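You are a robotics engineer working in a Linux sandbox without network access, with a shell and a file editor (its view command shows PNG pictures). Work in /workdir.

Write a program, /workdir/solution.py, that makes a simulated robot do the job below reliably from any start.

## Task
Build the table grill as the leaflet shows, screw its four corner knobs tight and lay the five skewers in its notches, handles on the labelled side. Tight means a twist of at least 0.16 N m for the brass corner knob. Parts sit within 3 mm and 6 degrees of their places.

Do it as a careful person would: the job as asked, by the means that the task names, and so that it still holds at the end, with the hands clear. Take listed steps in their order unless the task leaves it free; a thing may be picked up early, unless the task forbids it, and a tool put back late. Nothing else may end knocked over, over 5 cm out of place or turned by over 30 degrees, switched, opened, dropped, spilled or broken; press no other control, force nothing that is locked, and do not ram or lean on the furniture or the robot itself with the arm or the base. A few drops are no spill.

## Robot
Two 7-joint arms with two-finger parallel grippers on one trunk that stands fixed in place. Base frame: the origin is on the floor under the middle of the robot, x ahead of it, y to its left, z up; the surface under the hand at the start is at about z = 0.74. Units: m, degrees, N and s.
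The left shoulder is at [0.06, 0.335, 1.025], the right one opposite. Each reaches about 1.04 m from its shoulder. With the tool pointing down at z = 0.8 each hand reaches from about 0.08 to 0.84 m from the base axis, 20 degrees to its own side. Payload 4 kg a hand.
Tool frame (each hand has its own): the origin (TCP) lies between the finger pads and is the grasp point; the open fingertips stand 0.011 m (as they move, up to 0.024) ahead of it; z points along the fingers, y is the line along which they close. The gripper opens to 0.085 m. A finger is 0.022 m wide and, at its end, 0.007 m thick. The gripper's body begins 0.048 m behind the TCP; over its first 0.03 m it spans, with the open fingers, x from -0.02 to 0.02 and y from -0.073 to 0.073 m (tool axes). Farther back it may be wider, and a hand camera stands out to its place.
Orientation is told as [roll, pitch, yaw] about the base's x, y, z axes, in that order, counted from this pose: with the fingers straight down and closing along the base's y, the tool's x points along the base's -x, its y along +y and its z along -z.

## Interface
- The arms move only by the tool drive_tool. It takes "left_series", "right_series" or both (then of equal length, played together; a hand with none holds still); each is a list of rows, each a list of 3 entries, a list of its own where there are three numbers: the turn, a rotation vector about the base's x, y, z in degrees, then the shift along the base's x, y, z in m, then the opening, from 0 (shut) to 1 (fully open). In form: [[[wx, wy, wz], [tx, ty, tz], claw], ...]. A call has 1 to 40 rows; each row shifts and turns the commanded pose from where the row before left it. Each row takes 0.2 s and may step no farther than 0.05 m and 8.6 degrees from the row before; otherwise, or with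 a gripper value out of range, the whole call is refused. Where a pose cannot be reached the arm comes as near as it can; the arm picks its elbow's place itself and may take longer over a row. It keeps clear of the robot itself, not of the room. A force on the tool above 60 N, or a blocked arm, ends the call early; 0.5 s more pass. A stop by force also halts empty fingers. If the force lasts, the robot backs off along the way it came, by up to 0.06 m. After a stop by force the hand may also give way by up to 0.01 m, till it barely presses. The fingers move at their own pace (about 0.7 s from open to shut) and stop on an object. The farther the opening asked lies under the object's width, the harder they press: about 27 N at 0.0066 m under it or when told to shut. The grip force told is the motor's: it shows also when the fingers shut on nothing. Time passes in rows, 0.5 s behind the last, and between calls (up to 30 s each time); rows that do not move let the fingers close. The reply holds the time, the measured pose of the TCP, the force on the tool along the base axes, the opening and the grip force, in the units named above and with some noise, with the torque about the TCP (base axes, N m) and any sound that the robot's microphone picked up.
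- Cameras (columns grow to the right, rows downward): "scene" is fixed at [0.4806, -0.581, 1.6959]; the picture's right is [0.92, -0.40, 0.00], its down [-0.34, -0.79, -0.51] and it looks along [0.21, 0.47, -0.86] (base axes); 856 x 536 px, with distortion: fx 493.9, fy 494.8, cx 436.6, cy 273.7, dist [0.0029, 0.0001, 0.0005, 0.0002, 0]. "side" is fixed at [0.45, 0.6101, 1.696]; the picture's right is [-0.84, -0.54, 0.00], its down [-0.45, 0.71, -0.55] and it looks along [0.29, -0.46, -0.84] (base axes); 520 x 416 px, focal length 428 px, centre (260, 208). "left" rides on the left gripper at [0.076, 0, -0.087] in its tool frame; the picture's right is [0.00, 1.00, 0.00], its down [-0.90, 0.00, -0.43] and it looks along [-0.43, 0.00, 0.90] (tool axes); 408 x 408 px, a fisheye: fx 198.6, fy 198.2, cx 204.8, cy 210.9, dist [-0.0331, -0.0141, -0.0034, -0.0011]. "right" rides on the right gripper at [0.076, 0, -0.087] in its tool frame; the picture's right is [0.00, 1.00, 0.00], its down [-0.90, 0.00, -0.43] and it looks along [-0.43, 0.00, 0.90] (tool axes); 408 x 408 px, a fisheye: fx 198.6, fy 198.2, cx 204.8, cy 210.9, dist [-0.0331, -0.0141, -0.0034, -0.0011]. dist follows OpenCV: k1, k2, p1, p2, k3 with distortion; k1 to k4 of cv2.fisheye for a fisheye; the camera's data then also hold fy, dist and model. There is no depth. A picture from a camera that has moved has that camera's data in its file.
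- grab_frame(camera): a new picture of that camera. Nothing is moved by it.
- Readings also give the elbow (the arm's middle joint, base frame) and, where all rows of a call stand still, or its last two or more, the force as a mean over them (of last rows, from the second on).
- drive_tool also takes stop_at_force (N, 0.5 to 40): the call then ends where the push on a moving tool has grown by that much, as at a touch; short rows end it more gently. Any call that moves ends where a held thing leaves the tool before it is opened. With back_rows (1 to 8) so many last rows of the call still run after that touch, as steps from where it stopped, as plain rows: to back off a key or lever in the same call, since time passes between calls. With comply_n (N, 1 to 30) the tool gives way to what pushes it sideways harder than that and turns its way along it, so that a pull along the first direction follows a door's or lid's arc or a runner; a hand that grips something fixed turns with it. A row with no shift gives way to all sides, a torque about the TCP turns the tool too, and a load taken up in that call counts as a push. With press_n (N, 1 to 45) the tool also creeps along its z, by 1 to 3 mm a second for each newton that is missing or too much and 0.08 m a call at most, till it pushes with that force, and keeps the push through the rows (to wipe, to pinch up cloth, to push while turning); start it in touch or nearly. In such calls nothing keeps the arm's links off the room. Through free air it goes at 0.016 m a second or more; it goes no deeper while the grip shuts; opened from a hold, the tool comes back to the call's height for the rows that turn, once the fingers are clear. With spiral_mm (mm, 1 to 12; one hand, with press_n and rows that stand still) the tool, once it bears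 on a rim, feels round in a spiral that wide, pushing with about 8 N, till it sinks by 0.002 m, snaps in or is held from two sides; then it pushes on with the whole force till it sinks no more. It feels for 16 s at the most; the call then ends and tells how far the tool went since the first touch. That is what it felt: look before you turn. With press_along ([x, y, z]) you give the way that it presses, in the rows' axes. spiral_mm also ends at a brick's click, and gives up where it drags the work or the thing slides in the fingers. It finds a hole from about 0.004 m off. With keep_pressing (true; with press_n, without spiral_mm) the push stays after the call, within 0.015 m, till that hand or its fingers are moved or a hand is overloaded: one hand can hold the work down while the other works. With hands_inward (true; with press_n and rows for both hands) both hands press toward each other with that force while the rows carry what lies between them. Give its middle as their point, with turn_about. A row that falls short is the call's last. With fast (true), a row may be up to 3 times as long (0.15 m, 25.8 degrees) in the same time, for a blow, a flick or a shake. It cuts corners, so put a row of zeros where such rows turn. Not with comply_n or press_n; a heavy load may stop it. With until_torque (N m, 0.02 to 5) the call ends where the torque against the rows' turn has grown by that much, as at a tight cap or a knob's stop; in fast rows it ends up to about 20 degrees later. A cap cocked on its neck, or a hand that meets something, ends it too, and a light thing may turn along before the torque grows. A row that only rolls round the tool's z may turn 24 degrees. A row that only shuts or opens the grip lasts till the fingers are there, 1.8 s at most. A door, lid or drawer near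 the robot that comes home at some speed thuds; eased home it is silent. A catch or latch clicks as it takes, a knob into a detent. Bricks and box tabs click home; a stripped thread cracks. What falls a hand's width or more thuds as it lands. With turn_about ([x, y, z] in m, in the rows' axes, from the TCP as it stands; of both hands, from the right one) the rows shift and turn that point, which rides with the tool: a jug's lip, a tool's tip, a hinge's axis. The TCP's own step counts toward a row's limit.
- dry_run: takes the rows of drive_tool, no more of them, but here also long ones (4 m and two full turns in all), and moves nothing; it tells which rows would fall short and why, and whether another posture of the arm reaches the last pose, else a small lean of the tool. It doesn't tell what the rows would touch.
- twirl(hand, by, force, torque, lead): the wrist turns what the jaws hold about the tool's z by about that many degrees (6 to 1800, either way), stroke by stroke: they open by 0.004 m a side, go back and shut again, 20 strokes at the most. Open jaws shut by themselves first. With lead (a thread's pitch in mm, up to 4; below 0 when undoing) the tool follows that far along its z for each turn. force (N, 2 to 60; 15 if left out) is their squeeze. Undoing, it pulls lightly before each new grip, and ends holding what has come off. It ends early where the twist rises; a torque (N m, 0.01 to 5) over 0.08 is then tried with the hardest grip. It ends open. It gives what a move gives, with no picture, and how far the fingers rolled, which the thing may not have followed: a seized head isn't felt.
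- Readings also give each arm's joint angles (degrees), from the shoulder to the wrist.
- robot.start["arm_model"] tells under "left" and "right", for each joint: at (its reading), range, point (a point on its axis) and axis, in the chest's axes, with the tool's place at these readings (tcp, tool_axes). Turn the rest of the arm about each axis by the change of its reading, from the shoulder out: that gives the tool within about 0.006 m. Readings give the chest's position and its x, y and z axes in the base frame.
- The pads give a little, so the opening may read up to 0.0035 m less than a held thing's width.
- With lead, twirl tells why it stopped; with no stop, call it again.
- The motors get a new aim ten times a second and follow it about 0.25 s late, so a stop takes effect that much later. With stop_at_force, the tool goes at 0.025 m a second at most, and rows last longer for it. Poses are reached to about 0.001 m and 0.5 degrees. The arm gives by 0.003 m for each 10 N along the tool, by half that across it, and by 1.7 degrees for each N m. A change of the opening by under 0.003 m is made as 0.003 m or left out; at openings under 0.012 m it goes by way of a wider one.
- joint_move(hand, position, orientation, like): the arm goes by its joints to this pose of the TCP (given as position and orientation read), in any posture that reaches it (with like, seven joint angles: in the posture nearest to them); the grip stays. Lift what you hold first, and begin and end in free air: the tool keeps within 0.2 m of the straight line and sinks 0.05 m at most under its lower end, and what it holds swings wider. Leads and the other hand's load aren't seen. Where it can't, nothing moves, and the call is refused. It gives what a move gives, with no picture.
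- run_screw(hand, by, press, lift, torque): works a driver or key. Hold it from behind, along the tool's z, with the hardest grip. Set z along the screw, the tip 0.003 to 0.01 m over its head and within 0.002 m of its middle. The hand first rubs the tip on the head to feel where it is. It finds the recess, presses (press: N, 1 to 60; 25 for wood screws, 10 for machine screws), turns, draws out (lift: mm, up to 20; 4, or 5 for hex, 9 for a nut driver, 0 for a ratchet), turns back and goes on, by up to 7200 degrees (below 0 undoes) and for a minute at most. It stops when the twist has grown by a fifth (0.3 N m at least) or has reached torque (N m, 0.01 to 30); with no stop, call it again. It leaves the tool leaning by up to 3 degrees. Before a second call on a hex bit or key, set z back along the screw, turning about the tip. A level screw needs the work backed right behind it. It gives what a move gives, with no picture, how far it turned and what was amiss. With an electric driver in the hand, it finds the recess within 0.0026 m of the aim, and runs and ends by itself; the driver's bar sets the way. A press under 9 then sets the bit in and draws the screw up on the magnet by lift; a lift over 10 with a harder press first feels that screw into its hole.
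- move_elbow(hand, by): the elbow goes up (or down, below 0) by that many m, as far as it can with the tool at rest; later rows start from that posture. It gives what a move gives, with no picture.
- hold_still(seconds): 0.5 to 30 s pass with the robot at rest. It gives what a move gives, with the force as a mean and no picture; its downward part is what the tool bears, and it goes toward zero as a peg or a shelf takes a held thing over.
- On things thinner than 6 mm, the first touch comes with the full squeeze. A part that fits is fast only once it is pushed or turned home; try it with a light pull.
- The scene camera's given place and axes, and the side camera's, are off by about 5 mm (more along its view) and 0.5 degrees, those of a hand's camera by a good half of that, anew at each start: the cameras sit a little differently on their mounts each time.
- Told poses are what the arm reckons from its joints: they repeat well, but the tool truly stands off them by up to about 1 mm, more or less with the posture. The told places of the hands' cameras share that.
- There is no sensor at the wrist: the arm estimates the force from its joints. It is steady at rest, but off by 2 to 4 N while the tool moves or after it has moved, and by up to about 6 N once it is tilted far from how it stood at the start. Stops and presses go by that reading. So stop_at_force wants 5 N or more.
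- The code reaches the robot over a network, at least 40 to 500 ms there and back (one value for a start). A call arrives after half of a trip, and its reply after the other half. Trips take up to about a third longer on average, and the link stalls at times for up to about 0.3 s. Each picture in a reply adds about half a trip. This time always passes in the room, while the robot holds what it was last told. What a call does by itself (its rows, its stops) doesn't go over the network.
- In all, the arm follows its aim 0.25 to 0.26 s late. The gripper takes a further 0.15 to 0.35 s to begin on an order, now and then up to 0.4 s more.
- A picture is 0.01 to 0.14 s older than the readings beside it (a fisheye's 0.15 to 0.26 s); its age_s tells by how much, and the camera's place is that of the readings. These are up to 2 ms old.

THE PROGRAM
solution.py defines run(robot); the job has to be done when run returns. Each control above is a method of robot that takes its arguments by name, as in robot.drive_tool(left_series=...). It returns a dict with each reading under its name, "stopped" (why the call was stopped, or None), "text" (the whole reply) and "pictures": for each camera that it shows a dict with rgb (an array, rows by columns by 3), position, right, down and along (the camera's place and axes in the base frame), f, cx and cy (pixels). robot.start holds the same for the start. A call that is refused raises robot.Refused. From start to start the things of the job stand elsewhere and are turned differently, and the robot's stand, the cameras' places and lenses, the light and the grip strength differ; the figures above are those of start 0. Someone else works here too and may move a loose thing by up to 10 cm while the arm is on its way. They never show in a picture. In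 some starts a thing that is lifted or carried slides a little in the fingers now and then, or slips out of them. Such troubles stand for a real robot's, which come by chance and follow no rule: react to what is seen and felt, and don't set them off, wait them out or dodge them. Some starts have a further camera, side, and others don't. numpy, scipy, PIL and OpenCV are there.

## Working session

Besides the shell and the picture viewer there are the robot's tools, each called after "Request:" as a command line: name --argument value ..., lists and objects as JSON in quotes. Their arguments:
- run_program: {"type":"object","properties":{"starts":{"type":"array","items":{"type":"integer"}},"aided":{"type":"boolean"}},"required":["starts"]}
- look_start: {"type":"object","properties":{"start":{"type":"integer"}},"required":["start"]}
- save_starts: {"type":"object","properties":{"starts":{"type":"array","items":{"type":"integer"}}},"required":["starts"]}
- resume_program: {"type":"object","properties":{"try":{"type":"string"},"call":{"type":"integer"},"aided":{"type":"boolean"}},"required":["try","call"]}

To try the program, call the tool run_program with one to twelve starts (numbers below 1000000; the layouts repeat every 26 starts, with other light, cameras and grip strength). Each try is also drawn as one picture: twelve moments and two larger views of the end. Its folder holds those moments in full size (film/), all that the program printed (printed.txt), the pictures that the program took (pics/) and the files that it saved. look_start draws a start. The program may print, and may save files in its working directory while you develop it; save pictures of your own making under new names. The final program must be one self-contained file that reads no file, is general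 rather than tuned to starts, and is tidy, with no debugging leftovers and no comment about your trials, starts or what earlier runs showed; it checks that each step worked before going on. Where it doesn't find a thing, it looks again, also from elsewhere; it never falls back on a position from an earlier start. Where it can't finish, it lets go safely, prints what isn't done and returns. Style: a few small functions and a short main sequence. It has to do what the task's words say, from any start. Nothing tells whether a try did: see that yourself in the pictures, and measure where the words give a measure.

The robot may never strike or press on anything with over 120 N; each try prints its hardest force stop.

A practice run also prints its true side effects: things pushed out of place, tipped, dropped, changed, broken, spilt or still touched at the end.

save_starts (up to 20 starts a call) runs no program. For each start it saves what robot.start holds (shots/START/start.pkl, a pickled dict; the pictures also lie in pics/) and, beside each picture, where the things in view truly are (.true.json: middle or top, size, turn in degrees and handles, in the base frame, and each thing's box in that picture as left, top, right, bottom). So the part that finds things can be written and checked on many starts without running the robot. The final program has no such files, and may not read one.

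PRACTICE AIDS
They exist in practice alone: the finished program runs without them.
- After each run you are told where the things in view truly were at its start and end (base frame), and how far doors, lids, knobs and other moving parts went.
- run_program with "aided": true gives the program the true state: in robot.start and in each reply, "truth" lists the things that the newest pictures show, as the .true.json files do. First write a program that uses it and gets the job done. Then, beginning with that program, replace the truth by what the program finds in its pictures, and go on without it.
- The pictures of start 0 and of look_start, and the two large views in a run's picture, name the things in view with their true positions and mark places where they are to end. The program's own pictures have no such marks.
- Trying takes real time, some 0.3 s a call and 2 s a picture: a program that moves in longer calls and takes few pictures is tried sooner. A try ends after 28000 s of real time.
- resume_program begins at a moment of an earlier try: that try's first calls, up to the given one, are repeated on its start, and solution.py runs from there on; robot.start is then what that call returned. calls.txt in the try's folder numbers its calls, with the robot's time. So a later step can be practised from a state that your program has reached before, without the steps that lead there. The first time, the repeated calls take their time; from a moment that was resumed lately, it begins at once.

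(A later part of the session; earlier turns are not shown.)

```bash
cd /workdir; cat src/a_geometry.py src/b_parts.py
```

```text
"""Builds the table grill: grates, long walls, end walls, corner knobs, skewers.

The hand cameras find every part by fitting its model to their pictures. A planner picks the hand and the grasp,
with a regrasp on the table where one grasp won't do. Every step is checked and redone if need be.
Lengths are in metres and angles in degrees, except in the part drawings, which are in millimetres.
"""
import collections
import contextlib
import functools
import itertools

import cv2
import numpy as np
from scipy.ndimage import map_coordinates
from scipy.spatial.transform import Rotation

cv2.setNumThreads(1)
X, Y, Z = np.eye(3)
MM = 0.001
TABLE = 0.74
PLUS_MINUS = (1, -1)


class Trouble(Exception):
    """A step did not work out; the job goes on from a fresh look."""


class Stuck(Trouble):
    """An arm did not get where it was sent."""


class NoWay(Trouble):
    """An arm has no clear way to a pose."""


class Gone(Trouble):
    """A thing is not where it was last seen."""

    def __str__(self):
        return f"the {self.args[0].kind.name} is not where it was"


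class Slip(Gone):
    """A part is no longer in the hand."""

    def __str__(self):
        return f"the {self.args[0].kind.name} has slipped from the hand"


class OutOfReach(Gone):
    """A part can't be moved from where it seems to be."""

    def __str__(self):
        return f"there is no way to move the {self.args[0].kind.name}"


# ---------------------------------------------------------------- geometry

def vec(*values):
    return np.array(values, float)


def norm(v):
    return np.sqrt(dot(v, v))


def dot(a, b):
    return np.einsum("...i,...i", a, b)


def unit(v):
    return v / (norm(v)[..., None] + 1e-12)


def sin(degrees):
    return np.sin(np.radians(degrees))


def cos(degrees):
    return np.cos(np.radians(degrees))


def angle(a, b):
    return np.degrees(np.arctan2(norm(np.cross(a, b)), dot(a, b)))


def turn(axis, degrees=1.0):
    spin = np.asarray(axis, float) * np.radians(degrees)[..., None]
    return Rotation.from_rotvec(spin.reshape(-1, 3)).as_matrix().reshape(spin.shape + (3,))


def rotvec(R):
    return Rotation.from_matrix(R).as_rotvec(degrees=True)


def grid(*axes):
    return np.array(list(itertools.product(*axes)), float)


class Pose:
    """A rigid frame with origin p and rotation R, or an array of such frames."""

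    def __init__(self, p=(0, 0, 0), R=np.eye(3)):
        p, R = np.asarray(p, float), np.asarray(R, float)
        shape = np.broadcast_shapes(p.shape[:-1], R.shape[:-2])
        self.p, self.R = np.broadcast_to(p, shape + (3,)), np.broadcast_to(R, shape + (3, 3))
        self.x, self.y, self.z = np.moveaxis(self.R, -1, 0)

    @staticmethod
    def join(poses):
        return Pose(np.vstack([a.p.reshape(-1, 3) for a in poses]), np.vstack([a.R.reshape(-1, 3, 3) for a in poses]))

    def __len__(self):
        return len(self.p)

    def __getitem__(self, index):
        return Pose(self.p[index], self.R[index])

    def __matmul__(self, other):
        if isinstance(other, Pose):
            return Pose(self.p + (self.R @ other.p[..., None])[..., 0], self.R @ other.R)
        other = np.asarray(other)
        return other @ np.swapaxes(self.R, -1, -2) + (self.p if other.ndim == 1 else self.p[..., None, :])

    def __iter__(self):
        return (self[i] for i in range(len(self)))

    def __add__(self, shift):
        return Pose(self.p + shift, self.R)

    def inv(self):
        back = np.linalg.inv(self.R)
        return Pose(-(back @ self.p[..., None])[..., 0], back)

    def back(self, distance):
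        return self + self.z * -np.asarray(distance)[..., None]

    def nudged(self, twist):
        """Shifted and turned along its own axes by a vector of three millimetres and three degrees."""
        return self @ Pose(twist[..., :3] * MM, turn(twist[..., 3:]))

    def twist_to(self, other):
        step = self.inv() @ other
        return np.concatenate([step.p / MM, rotvec(step.R)], axis=-1)


def twists_about(frame):
    """The unit twists along a frame's axes, as twists along the axes in which the frame is given."""
    return Pose().twist_to(frame.nudged(0.01 * np.eye(6)) @ frame.inv()) * 100


def spun(axis, degrees, about=(0, 0, 0)):
    return Pose(about) @ Pose(R=turn(axis, degrees)) @ Pose(-np.asarray(about))


class Solids:
    """Boxes, given by their frames and half sizes, and rounded off by a radius; a ball is a box of no size."""

    def __init__(self, frames, half, radius=0.0):
        self.frames, self.half, self.radius = frames, half, np.broadcast_to(radius, len(half))

    @staticmethod
    def drawn(ranges):
        """From rows of x, y and z ranges in millimetres."""
        ranges = np.array(ranges, float) * MM
        return Solids(Pose(ranges.mean(2)), np.ptp(ranges, axis=2) / 2)

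    @staticmethod
    def of_balls(balls):
        return Solids(Pose(balls[:, :3]), 0 * balls[:, :3], balls[:, 3])

    @staticmethod
    def join(groups):
        return Solids(Pose.join([g.frames for g in groups]), np.vstack([g.half for g in groups]),
                      np.concatenate([g.radius for g in groups]))

    def __getitem__(self, index):
        return Solids(self.frames[index], self.half[index], self.radius[index])

    def at(self, pose):
        return Solids(pose @ self.frames, self.half, self.radius)

    def local(self, points):
        return (np.reshape(points, (1, -1, 3)) - self.frames.p[:, None]) @ self.frames.R

    def distances(self, points):
        excess = np.abs(self.local(points)) - self.half[:, None]
        return norm(np.maximum(excess, 0)) + np.minimum(excess.max(-1), 0) - self.radius[:, None]

    def gaps(self, pose, balls):
        """The gap between each box nearby and a set of balls at a pose."""
        centres = pose @ balls[:, :3]
        near = self[self.distances(centres.mean(0))[:, 0] < norm(centres - centres.mean(0)).max() + 0.08]
        return (near.distances(centres) - balls[:, 3]).min(1)

    def clearance(self, poses, balls):
        return np.array([self.gaps(pose, balls).min(initial=0.05) for pose in poses])

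    def bar(self, poses, balls, margin):
        """Whether balls that move through these poses get nearer to a box than a margin, and than they began."""
        gaps = np.array([(self.distances(pose @ balls[:, :3]) - balls[:, 3]).min(1) for pose in poses])
        return (gaps < np.minimum(gaps[0], margin) - 0.0005).any()

    def hide(self, points, eye):
        """Which points are out of sight from the eye."""
        start = self.local(points)
        way = self.local(eye) - start + 1e-12
        reach = (self.half + 0.8 * self.radius[:, None] - 1e-5)[:, None] / np.abs(way)
        enter, leave = (-start / way - reach).max(-1), (-start / way + reach).min(-1)
        return ((leave > np.maximum(enter, 0)) & (enter < 1)).any(0)


# ---------------------------------------------------------------- the hand

MOUNT = Pose((0.0763, 0, -0.0866), np.array([[0, 1, 0], [-0.9028, 0, -0.43], [-0.43, 0, 0.9028]]).T)
OPEN = 0.085
RELEASE = 0.012
IN_PADS = vec(1, 0, 1, 0, 1, 0)     # the twists that keep a thing flat on the pads


def tip_reach(gap):
    """How far the fingertips stand ahead of the TCP at this opening."""
    return np.sqrt(0.0575 ** 2 - (gap / 2 - 0.0055) ** 2) - 0.033


@functools.lru_cache(None)
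def hand_balls(gap):
    """Rows of x, y, z and radius in the tool frame that fill the fingers, the wrist and the camera."""
    g, tip = gap / 2, tip_reach(gap)
    bend = np.arctan2(tip + 0.033, g - 0.0055) - 0.992
    knee = vec(0.0306 + 0.0317 * np.cos(bend), -0.0835 + 0.0317 * np.sin(bend))
    heel, joint, root = vec(g + 0.0257, tip - 0.051), vec(g + 0.0077, tip - 0.0445), vec(0.0132, -0.0775)
    finger = [(x, g + 0.004, tip - z, 0.004) for x in (-0.0075, 0, 0.0075) for z in (0.004, 0.010, 0.017)]
    finger += [(x, g + 0.007, tip - 0.028, 0.007) for x in (-0.005, 0.005)]
    finger += [(x, *(heel + t * (knee - heel)), 0.009) for x in (-0.006, 0.006) for t in (0, 0.33, 0.67, 1)]
    finger += [(x, *(joint + t * (root - joint)), 0.008) for x in (-0.012, 0, 0.012) for t in (0, 0.25, 0.5, 0.75)]
    finger += [(0, 0.035, -0.088, 0.018)]
    wrist = [(0, 0, -0.103, 0.038), (0, 0, -0.125, 0.04)] + [(0, 0, -z, 0.048) for z in np.arange(0.16, 0.33, 0.03)]
    camera = [(0.05, 0, -0.115, 0.016), (0.08, 0, -0.097, 0.022), (-0.045, 0, -0.11, 0.02), (-0.035, 0, -0.093, 0.017)]
    camera += [(0.06, y, -0.16, 0.028) for y in (-0.025, 0, 0.025)]
    return np.array(finger + [(x, -y, z, r) for x, y, z, r in finger] + wrist + camera)


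def finger_balls(gap):
    """The part of the hand that its own camera sees."""
    balls = hand_balls(round(gap, 3))
    return balls[(balls[:, 0] < 0.04) & (balls[:, 2] > -0.11)]


def tool_frame(p, z, y):
    return Pose(p, np.stack([np.cross(y, z), y, z], -1))


# The tool's pose on a part before and after the fingers shut; only with a firm grasp is a part put into the grill.
Grasp = collections.namedtuple("Grasp", "pick hold width opening cost firm")


def pinches(x, depth, width, leans, cost=0.0, frame=Pose(), play=0.018, firm=True):
    """Grasps from above that close along a frame's y, with the fingertips' lower corner at a height in millimetres."""
    grasps = []
    for lean, side, flip in grid(leans, PLUS_MINUS, PLUS_MINUS)[2 * (leans[0] == 0):]:
        z = vec(side * sin(lean), 0, -cos(lean))
        tip = vec(x + 6 * z[0], 0, depth + 11 * sin(lean)) * MM
        hold = frame @ tool_frame(tip - z * tip_reach(width), z, flip * Y)
        grasps.append(Grasp(hold, hold, width, width + play, cost + (lean / 35) ** 2, firm))
    return grasps


def slanted_pinches(grasps, slants, depth=0.014):
    """The same for a plate's top edge with the fingers at a slant to the plate, which swings into line in them."""
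    slanted = []
    for grasp, slant in itertools.product(grasps, slants):
        swing, room = spun(X, slant, 0.07 * Z), depth * np.tan(np.radians(slant))
        pick = swing @ grasp.hold + swing.y * -room / 2
        slanted.append(grasp._replace(pick=pick, opening=round(abs(room) + 0.016, 3), cost=grasp.cost + (slant / 50) ** 2))
    return slanted


# ---------------------------------------------------------------- the parts

# Red minus green, green minus blue and brightness, with the table as white: the mean and the spread of each.
COLOURS = {
    "table": ((0.00, -0.01, 0.95), (0.025, 0.025, 0.17)),
    "steel": ((0.05, 0.07, 0.80), (0.025, 0.025, 0.30)),
    "iron": ((0.02, -0.01, 0.48), (0.030, 0.030, 0.17)),
    "red": ((0.58, 0.03, 0.50), (0.110, 0.045, 0.30)),
    "wood": ((0.22, 0.20, 0.80), (0.050, 0.050, 0.25)),
    "handle": ((0.18, 0.06, 0.50), (0.050, 0.040, 0.14)),
    "brass": ((0.16, 0.42, 0.90), (0.090, 0.085, 0.40)),
}
LAYER = {name: i for i, name in enumerate([*COLOURS, "brown", "not red", "dark", "along", "askew", "open"])}


def span(half, middle=0.0):
    return middle - half, middle + half


def box_patches(ranges, colour, step):
    """Rows of place, normal times area and colour layer that cover the faces of a box."""
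    ranges, rows = np.array(ranges, float), []
    sizes = np.ptp(ranges, axis=1)
    ticks = [np.linspace(lo + 1, hi - 1, int(np.ceil((hi - lo) / step))) for lo, hi in ranges]
    for axis, side in itertools.product(range(3), (0, 1)):
        points = grid(*[ranges[i, side:side + 1] if i == axis else ticks[i] for i in range(3)])
        area = sizes.prod() / sizes[axis] / len(points) * (2 * side - 1) * np.eye(3)[axis]
        rows += [(*point, *area, LAYER[colour]) for point in points]
    return rows


def turned_patches(profile, colour, frame=Pose(), count=12, weight=1.0):
    """The same for a profile of (radius, height) corners that is turned about a frame's z."""
    rows = []
    for (r0, z0), (r1, z1) in zip(profile, profile[1:]):
        rings = int(np.ceil(np.hypot(r1 - r0, z1 - z0) / 5))
        for i in range(rings):
            r, z = vec(r0, z0) + (i + 0.5) / rings * vec(r1 - r0, z1 - z0)
            area = vec(z1 - z0, 0, r0 - r1) * 2 * np.pi * r / rings / count * weight
            for R in turn(Z, (np.arange(count) + 0.4 * len(rows) / count) * 360 / count):
                rows.append((*(frame @ (R @ vec(r, 0, z))), *(frame.R @ R @ area), LAYER[colour]))
    return rows


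def strokes(start, end, step):
    """Rows of place and direction times length along a line that shows in pictures."""
    start, end = vec(*start), vec(*end)
    count = int(np.ceil(norm(end - start) / step))
    return [(*(start + (i + 0.5) / count * (end - start)), *(end - start) / count) for i in range(count)]


def sharp_edges(solids, step):
    """Points on the outer edges of touching boxes, each with the normals of its two faces."""
    rows = []
    for middle, half in zip(solids.frames.p, solids.half):
        for axis, s, t in itertools.product(np.eye(3), PLUS_MINUS, PLUS_MINUS):
            a, b = s * np.roll(axis, 1), t * np.roll(axis, 2)
            for along in np.linspace(-1, 1, int(2 * half @ axis / step) + 2)[1:-1]:
                rows.append((middle + half * (along * axis + a + b), a, b))
    points, a, b = np.moveaxis(np.array(rows), 1, 0)
    filled = sum(solids.distances(points + 1e-4 * (s * a + t * b)).min(0) < 0 for s, t in grid(PLUS_MINUS, PLUS_MINUS))
    return np.array(rows)[filled % 2 == 1]


def turned_edges(profile, frame=Pose(), count=16):
    """The same for a turned profile, taken as a body of flat facets."""
    corners, facet = np.array([(r, 0, z) for r, z in profile]) * MM, turn(Z, 180 / count)
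    normals, rows = unit(np.cross(Y, np.diff(corners, axis=0))), []
    for start, end, normal in zip(corners, corners[1:], normals):
        rows += [(p, facet @ normal, normal @ facet) for p in np.linspace(start, end, int(norm(end - start) / 0.003) + 2)[1:-1]]
    rows += zip(corners[1:], normals, normals[1:])
    rows = np.vstack([np.array(rows) @ (frame.R @ R).T for R in turn(Z, np.arange(count) * 360 / count)])
    return rows + (frame.p, 0 * X, 0 * X)


def disc(radius, heights):
    """Boxes that nearly fill a disc."""
    return [(span(radius * cos(a)), span(radius * sin(a)), heights) for a in (20, 45, 70)]


def pan_drawing():
    boxes = [(span(61.25), span(120), (19.5, 21)), (span(61.25), span(2), (19.5, 40))]
    for s in PLUS_MINUS:
        boxes += [(span(3.25, 64.5 * s), span(133), (19.5, 40)), (span(67.75), span(6.5, 126.5 * s), (19.5, 40)),
                  (span(3.5, 57.8 * s), span(120), (19.5, 33.5))]
    for sx, sy in grid(PLUS_MINUS, PLUS_MINUS):
        boxes.append((span(4.45, 65 * sx), span(4.45, 130 * sy), (0, 110.5)))
        for lip in (-3, 3):
            boxes.append((span(1.45, 65 * sx + lip), span(3.2, 122.4 * sy), (40, 110.5)))
            boxes.append((span(3.2, 57.4 * sx), span(1.45, 130 * sy + lip), (40, 110.5)))
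    return boxes


class Kind:
    """What is known of one sort of part. Its origin is the middle of its underside, z is up."""
    name = ""
    boxes = ()
    edge_boxes = ()          # its finer shape
    edges = None             # what gives the precise pose, if not the edges of those boxes
    channel = vec(1, 1, 1) / 3
    outline_only = False
    patches = ()
    marks = ()               # patches that tell the twins apart
    lines = ()
    line_width = 0.0         # what a millimetre of line is worth in square millimetres of colour
    colour = ""              # the colour to look for, and where it lies on the part
    spot = (0, 0, 0)
    spot_size = 20
    mimics = ()              # other colours that the cover may show
    cover = None             # balls that cover it in a picture
    homes = ()               # where it is kept, in the bench's frame
    loose = True
    heights = (0,)
    tilts = Pose(R=[np.eye(3)])     # how it may lean as it lies
    yaws = range(0, 360, 15)
    spread = (8, 8, 8, 8, 8, 8)
    twins = Pose(R=[np.eye(3)])     # poses that have the same outline
    near_misses = ()         # poses that share many of its edges
    same = Pose(R=[np.eye(3)])      # poses that are just as good
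    grasps = ()
    seats = ()               # its places in the grill, in the pan's frame
    hover = 0.03             # how far above its place it is lined up
    rests = Pose(R=[np.eye(3)])     # how it may be put down on the table
    slide = (2, 0.5, 4, 0.5, 3, 0.5)   # how far off it may sit in the fingers: across, between them, down, and about these
    tolerance = (2.5, 2.5, 2.2, 3, 3, 3)   # how far off its seat it may seem, in its own axes
    watched = False          # whether the other hand's camera has to watch it being lined up
    hull = None              # balls that fill it

    def __init__(self):
        self.solids = Solids.drawn(self.boxes)
        if self.edge_boxes:
            self.edge_solids = Solids.drawn(self.edge_boxes)
            self.edges = sharp_edges(self.edge_solids, 0.004) if self.edges is None else self.edges
        self.patches, self.marks, lines = np.array(self.patches), np.array(self.marks), np.reshape(self.lines, (-1, 6))
        self.line_points, self.line_steps, self.spot = lines[:, :3] * MM, lines[:, 3:], vec(*self.spot) * MM
        areas = norm(self.patches[:, 3:6])
        self.mean_size = areas.sum() / 4 + 0.6 * self.line_width * norm(self.line_steps).sum()
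        self.cover = MM * (np.c_[self.patches[:, :3], 0.7 * np.sqrt(areas) + 1] if self.cover is None else self.cover)
        self.corners = np.vstack([c + h * grid(*[PLUS_MINUS] * 3) for c, h in zip(self.solids.frames.p, self.solids.half)])
        self.spread, self.slide = vec(*self.spread), vec(*self.slide)
        if self.loose:
            skin = MM * np.array([(*row[:3], 2) for box in self.boxes for row in box_patches(box, "red", 16)])
            self.landmarks = skin[::1 + len(skin) // 16, :3] + MM * Z
            self.hull = skin if self.hull is None else MM * self.hull
        body = hand_balls(0.02)[hand_balls(0.02)[:, 2] < -0.05]
        self.grasps = [g for g in self.grasps if self.solids.gaps(g.hold, body).min(initial=1) > 0.003]
        if self.grasps:
            self.picks, self.holds = (Pose.join([g[i] for g in self.grasps]) for i in (0, 1))
            self.firm = np.array([g.firm for g in self.grasps])

    def like(self, pose, model):
        """Of the poses that are as good as one, that which is turned most like a model."""
        poses = pose @ self.same
        return poses[norm(model.twist_to(poses)[:, 3:]).argmin()]

    def lookalikes(self, pose, upset):
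        """Other poses that may be the true one, each with how much better it has to fit to be believed."""
        return [(pose @ miss, 0.04) for miss in self.near_misses]

    def rest(self, random):
        """A pose in which it can be put down, drawn by lot, in the bench's frame."""
        place = vec(random.uniform(-0.22, 0.15), random.uniform(-0.55, 0.55) * random.choice((0.5, 1)), 0)
        pose = Pose(place, turn(Z, random.uniform(0, 360))) @ self.rests[random.integers(len(self.rests))]
        overhang = (pose @ self.corners).clip((-0.215, -0.59, -1), (1, 0.59, 1)) - pose @ self.corners
        return pose + (overhang.max(0) + overhang.min(0))


class Pan(Kind):
    name = "pan"
    edge_boxes = pan_drawing()
    boxes = edge_boxes + [(span(3, 65 * s), span(3, 130 * t), (110, 122)) for s, t in grid(PLUS_MINUS, PLUS_MINUS)]
    patches = box_patches((span(68), span(133), (20, 38)), "steel", 20)
    lines = [row for x in (-67.7, -61.2, 61.2, 67.7) for row in strokes((x, -120, 40), (x, 120, 40), 20)] + [
        row for y in (-133, -120, 0, 120, 133) for row in strokes((-55, y, 40), (55, y, 40), 20)]
    line_width = 15
    colour, spot, spot_size, heights = "steel", (0, 0, 30), 110, (30,)
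    mimics, cover = ("handle", "iron"), grid((-65, 65), (-130, 130), range(5, 115, 8), [8])
    yaws = range(-90, 90, 10)
    spread = (12, 12, 0, 0, 0, 5)


class Grate(Kind):
    name = "grate"
    fin = (span(19.5), span(6), (6, 28))
    boxes = [fin, (span(60), span(57.5), (0, 6))]
    edge_boxes = [fin] + [(span(4.25, 55.75 * s), span(57.5), (0, 6)) for s in PLUS_MINUS] + [
        (span(52), span(3.8, 13.42 * i), (0, 6)) for i in range(-4, 5)]
    patches = box_patches(boxes[1], "iron", 12)
    lines = [row for y in np.arange(-57.5, 58, 11.5) for row in strokes((-50, y, 6), (50, y, 6), 20)] + [
        row for x in (-60, 60) for row in strokes((x, -57, 6), (x, 57, 6), 12)]
    line_width = 12
    colour, spot, spot_size, heights = "iron", (0, 0, 6), 90, (6, 40)
    yaws = range(0, 180, 10)
    spread = (8, 8, 5, 5, 5, 5)
    same, near_misses = spun(Z, (0, 180)), Pose([-0.0134 * Y, 0.0134 * Y, -0.008 * X, 0.008 * X])
    grasps = pinches(0, 9, 0.012, range(0, 51, 10)) + pinches(0, 9, 0.039, range(0, 41, 10), 1, spun(Z, 90))
    seats = [Pose((0, y, 0.0335)) for y in (-0.061, 0.061)]


def outline(half):
    corners = [(-half, 0, 0), (half, 0, 0), (half, 0, 70), (-half, 0, 70)]
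    return [row for i in range(4) for row in strokes(corners[i - 1], corners[i], 10)]


class Wall(Kind):
    line_width = 10
    channel = vec(1, -1, 0)
    outline_only = True
    colour, spot, spot_size, heights = "red", (0, 0, 35), 40, (5, 20, 40, 75)
    twins = spun((X, X, Y, Z), (0, 180, 180, 180), (0, 0, 0.035))
    near_misses = Pose.join([spun(X, (-30, -15, 15, 30), height * Z) for height in (0, 0.07)])
    spread = (10, 10, 10, 12, 6, 6)
    tolerance = (10, 2.5, 2.2, 3, 2, 2)
    hover, watched, slide = 0.097, True, (3, 0.3, 5, 0.4, 4, 0.4)
    flat_pinches = [g for x, side in grid((0, -20, 20), PLUS_MINUS) for g in pinches(
        x, -1.8, 0.07, (0, 8), 2 + abs(x) / 20, spun(X, 90 * side) + 0.035 * Z, 0.01, False)]

    def rest(self, random):
        """It has to lie with its top edge over the table's edge to be taken up again, if it has no handle to lie on."""
        if self is END_WALL and random.random() < 0.97:
            return super().rest(random)
        side = random.integers(-1, 2)
        edge = vec(random.uniform(-0.15, 0.1), 0.61 * side, 0) if side else vec(-0.235, random.uniform(-0.5, 0.5), 0)
        return Pose(edge, turn(Z, 180 - 90 * side)) @ Pose((-0.048, 0, 0.001), turn(Z, -90) @ turn(X, -90))


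class LongWall(Wall):
    name = "long wall"
    boxes = [(span(124.5), span(1), (0, 70))]
    edge_boxes = [(span(124.5), span(1), (0, 62))] + [(span(17.5, x), span(1), (62, 70)) for x in (-66, -22, 22, 66)] + [
        (span(16, 108.5 * s), span(1), (62, 70)) for s in PLUS_MINUS]
    marks = [(x + shift, 1.1 * s, 66, 0, s, 0, LAYER[colour]) for x, s in grid(range(-88, 89, 44), PLUS_MINUS)
             for shift, colour in ((-11, "red"), (-1, "not red"), (1, "not red"), (11, "red"))]
    patches = box_patches(boxes[0], "red", 14)
    lines = outline(124.5)
    homes = [Pose((-0.035, y, 0.003)) for y in (0.21, 0.262)]
    tilts, yaws = spun(X, range(-90, 91, 30)), range(0, 180, 10)
    same = spun(Z, (0, 180))
    grasps = [g for x, depth in grid((0, -22, 22), (38, 46)) for g in pinches(x, depth, 0.002, range(0, 56, 11), abs(x) / 30 + depth / 8 - 4.75)]
    grasps += slanted_pinches(pinches(0, 56, 0.002, range(0, 46, 15), 1), (-60, -40, -20, 20, 40, 60)) + Wall.flat_pinches
    seats = [Pose((x, 0, 0.04), turn(Z, 90)) for x in (0.065, -0.065)]


class EndWall(Wall):
    """Its handle is on the side of -y."""
    name = "end wall"
    edge_boxes = [(span(59.5), span(1), (0, 70))]
    boxes = edge_boxes + [(span(34), span(6.5, -22), span(6.5, 48)), (span(34), (-22, -1), span(2, 48))]
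    patches = box_patches(boxes[0], "red", 10)
    marks = turned_patches([(6, -29), (6, 29)], "brown", Pose((0, -22, 48), turn(Y, 90)), 8)
    lines = outline(59.5)
    homes = [Pose((-0.15, y, 0.003), turn(Z, -90)) for y in (-0.08, 0.08)]
    tilts, yaws = spun(X, range(-90, 91, 22)), range(0, 180, 10)
    grasps = [g for x in (0, -18, 18) for g in pinches(x, 55, 0.002, range(0, 46, 15), abs(x) / 20)]
    grasps = slanted_pinches(grasps, (-60, -45, -30, -15, 0, 20, 40, 60)) + Wall.flat_pinches
    seats = [Pose((0, -0.13, 0.04)), Pose((0, 0.13, 0.04), turn(Z, 180))]
    rests = spun(X, (59, 69)) @ Pose((0, 0.022, -0.048)) + 0.0065 * Z


PITCH, THREAD = 0.001, 0.006    # how far a knob sinks in one turn, and in all
TIGHT = 0.2          # N m, with a margin over what the task asks
KNOB_PLAY = 0.034    # the opening at which the fingers roll round a knob


class Knob(Kind):
    name = "knob"
    boxes = [(span(12), span(12), (0, 23.5))]
    edge_boxes = disc(10.7, (0.2, 2.8)) + disc(6, (2.8, 8.7)) + disc(11.6, (8.7, 17.3)) + disc(8.5, (17.3, 19.8))
    head = [(12, 8.5), (12, 17.3), (9.5, 20), (6, 22.2), (0, 23.5)]
    edges = turned_edges([(3.3, 2), (3.3, 0), (11, 0), (11, 3), (6.5, 3), (6.5, 8.5)] + head, count=24)
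    hull = np.array([(0, 0, 11.75, 14)])
    channel = vec(0, 1, -1)
    patches = turned_patches([(4, 0), (11, 0)] + head, "brass", count=14)
    colour, spot, spot_size, heights = "brass", (0, 0, 11.75), 16, (12, 32, 55, 85, 122)
    yaws = (0,)
    spread = (4, 4, 4, 0, 0, 0)
    same = spun(Z, range(0, 360, 20))
    grasps = [g for depth in (2, 5) for g in pinches(0, depth, 0.024, (0, 5, 10, 16, 24, 32, 40), 0.8 * (depth - 2), play=0.014)]
    grasps += [g for skew, step in ((0, 15), (30, 30), (-30, 30), (60, 60), (-60, 60), (90, 360), (-90, 360)) for lean in range(0, 181, step)
               for g in pinches(0, 7.75, 0.024, [0], 3 + 4 * abs(sin(2 * skew)), spun(Y, lean, 0.01175 * Z) @ spun(X, skew, 0.01175 * Z),
                                0.016 + 0.006 * (skew % 90 > 0), False)]
    rests = Pose.join([Pose(), Pose(), spun(Y, 90, 0.01175 * Z)])
    seats = [Pose((0.065 * sx, 0.13 * sy, 0.1165)) for sx, sy in grid(PLUS_MINUS, PLUS_MINUS)]
    hover, slide, tolerance = 0.025, (0, 0, 0, 0, 0, 0), (8, 8, 10, 360, 360, 360)

    def lookalikes(self, pose, upset):
        """It may stand or lean, and unless it is on a stud it may lie on its head or its side, where its edges show less well."""
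        ways = ((0, 360, 0), (45, 45, 0.15), (180, 360, -0.06 * upset), (90, 15, -0.08 * upset))[:2 if pose.p[2] > TABLE + 0.1 else 4]
        return [(Pose(pose @ self.spot, turn(Z, yaw) @ turn(Y, tilt)) @ Pose(-self.spot), handicap)
                for tilt, step, handicap in ways for yaw in range(0, 360, step)]


class Skewer(Kind):
    """Its origin is on its axis, and x points to its tip."""
    name = "skewer"
    boxes = [((-123, -63), span(7.3), span(7.3)), ((-63, 122), span(2.5), span(2.5))]
    axis, handle = spun(Y, 90), [(0, -122.6), (3.5, -122.6), (6, -120), (7.3, -115.6), (7.3, -74.6), (5, -66.8)]
    ferrule = [(4.5, -66.6), (4.5, -62.6), (2.5, -62.6)]
    edge_boxes = [((-63, 110), span(2.5), span(2.5)), ((-116, -72), span(4.8), span(4.8))]
    edges = np.vstack([sharp_edges(Solids.drawn(edge_boxes[:1]), 0.005), turned_edges(handle + ferrule, axis)])
    patches = turned_patches(handle, "handle", axis, 10) + turned_patches(ferrule[:2], "brass", axis, 10)
    lines = [row for y in (-2.7, 2.7) for row in strokes((-60, y, 0), (110, y, 0), 8)]
    line_width = 3
    homes = [Pose((-0.005, -0.212 - 0.044 * i, 0.02)) for i in range(5)]
    colour, spot, spot_size, heights = "handle", (-95, 0, 0), 14, (7, 20, 50, 100)
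    tilts, yaws = spun(Y, (0, 15, 30, -15)), range(0, 360, 3)
    spread = (5, 3, 3, 0, 1.5, 1.5)
    same = spun(X, (0, 180))
    grasps = [g for x, depth in grid((0, -20, 20, 50), (-13, -3)) for g in pinches(
        x, depth, 0.005, range(0, 37, 12), abs(x) / 15 + 2 * (depth > -5), play=0.014)]
    grasps += [g._replace(pick=spun(X, tilt) @ g.hold) for x, tilt in grid((0, -20, 20), (-14, -7, 7, 14))
               for g in pinches(x, -2.5, 0.005, range(0, 46, 9), 3 + abs(x) / 15 + abs(tilt) / 7, play=0.008)]
    grasps += [g for x in (-90, -104) for g in pinches(x, -4.5, 0.0148, range(0, 37, 12), 5, play=0.014, firm=False)]
    grasps += [g for x, tilt in grid((-84, -100), (-14, -7, 7, 14))
               for g in pinches(x, -3.2, 0.0148, range(0, 46, 9), 6 + abs(tilt) / 7, spun(X, tilt), 0.0065, False)]
    seats = [Pose((-0.0207, 0.044 * i, 0.102)) for i in (2, 1, 0, -1, -2)]
    rests = spun(Y, [1.7]) + 0.0047 * Z
    hover, watched, slide, tolerance = 0.05, True, (1.5, 0.3, 4, 0, 3, 0.5), (2.2, 3, 4, 360, 3, 2)


class Bench(Kind):
    """The table with the stands, the racks and the skewer board that are fixed to it."""
    name = "bench"
    wood = [(span(12, -150), span(40, 80 * s), (0, 19)) for s in PLUS_MINUS]
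    wood += [(span(60, -35), span(12, y), (0, 19)) for y in (210, 262)] + [((-115, 105), (-405, -195), (0, 3))]
    wood += [(span(6, x), (-405, -195), (0, 18)) for x in (-50, 70)]
    boxes = [((-235, 465), span(610), (-50, 0))] + wood
    patches = [row for box in wood[:5] for row in box_patches(box, "wood", 14) if row[5] > 0]
    loose, colour, spread = False, "wood", (10, 10, 0, 0, 0, 1)


class Leaflet(Kind):
    """Its y runs up its face from the middle of its lower edge."""
    name = "leaflet"
    boxes = [(span(210), (0, 320), (-300, 0))]
    patches = [(x + u, y + v, 0, 0, 0, 500, LAYER["dark"]) for x, y in ((51, 62), (153, 68), (-153, 195), (51, 210))
               for u, v in grid((-25, 0, 25), (-9, 9))]
    lines = [row for y in (0, 143) for row in strokes((-210, y, 0), (210, y, 0), 15)] + [
        row for x in (-210, -102, 0, 102, 210) for row in strokes((x, 0, 0), (x, 143, 0), 15)]
    line_width = 15
    loose, colour = False, "dark"
    mimics, cover = ("handle", "iron", "red", "brass"), grid(range(-190, 191, 20), range(40, 280, 20), [0], [16])
    upright = Pose(R=turn(Z, -90) @ turn(X, 60))
    spread = (10, 0, 8, 0, 3, 0)


PAN, GRATE, LONG_WALL, END_WALL, KNOB, SKEWER = Pan(), Grate(), LongWall(), EndWall(), Knob(), Skewer()
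BENCH, LEAFLET = Bench(), Leaflet()
PARTS = (GRATE, LONG_WALL, END_WALL, KNOB, SKEWER)
```

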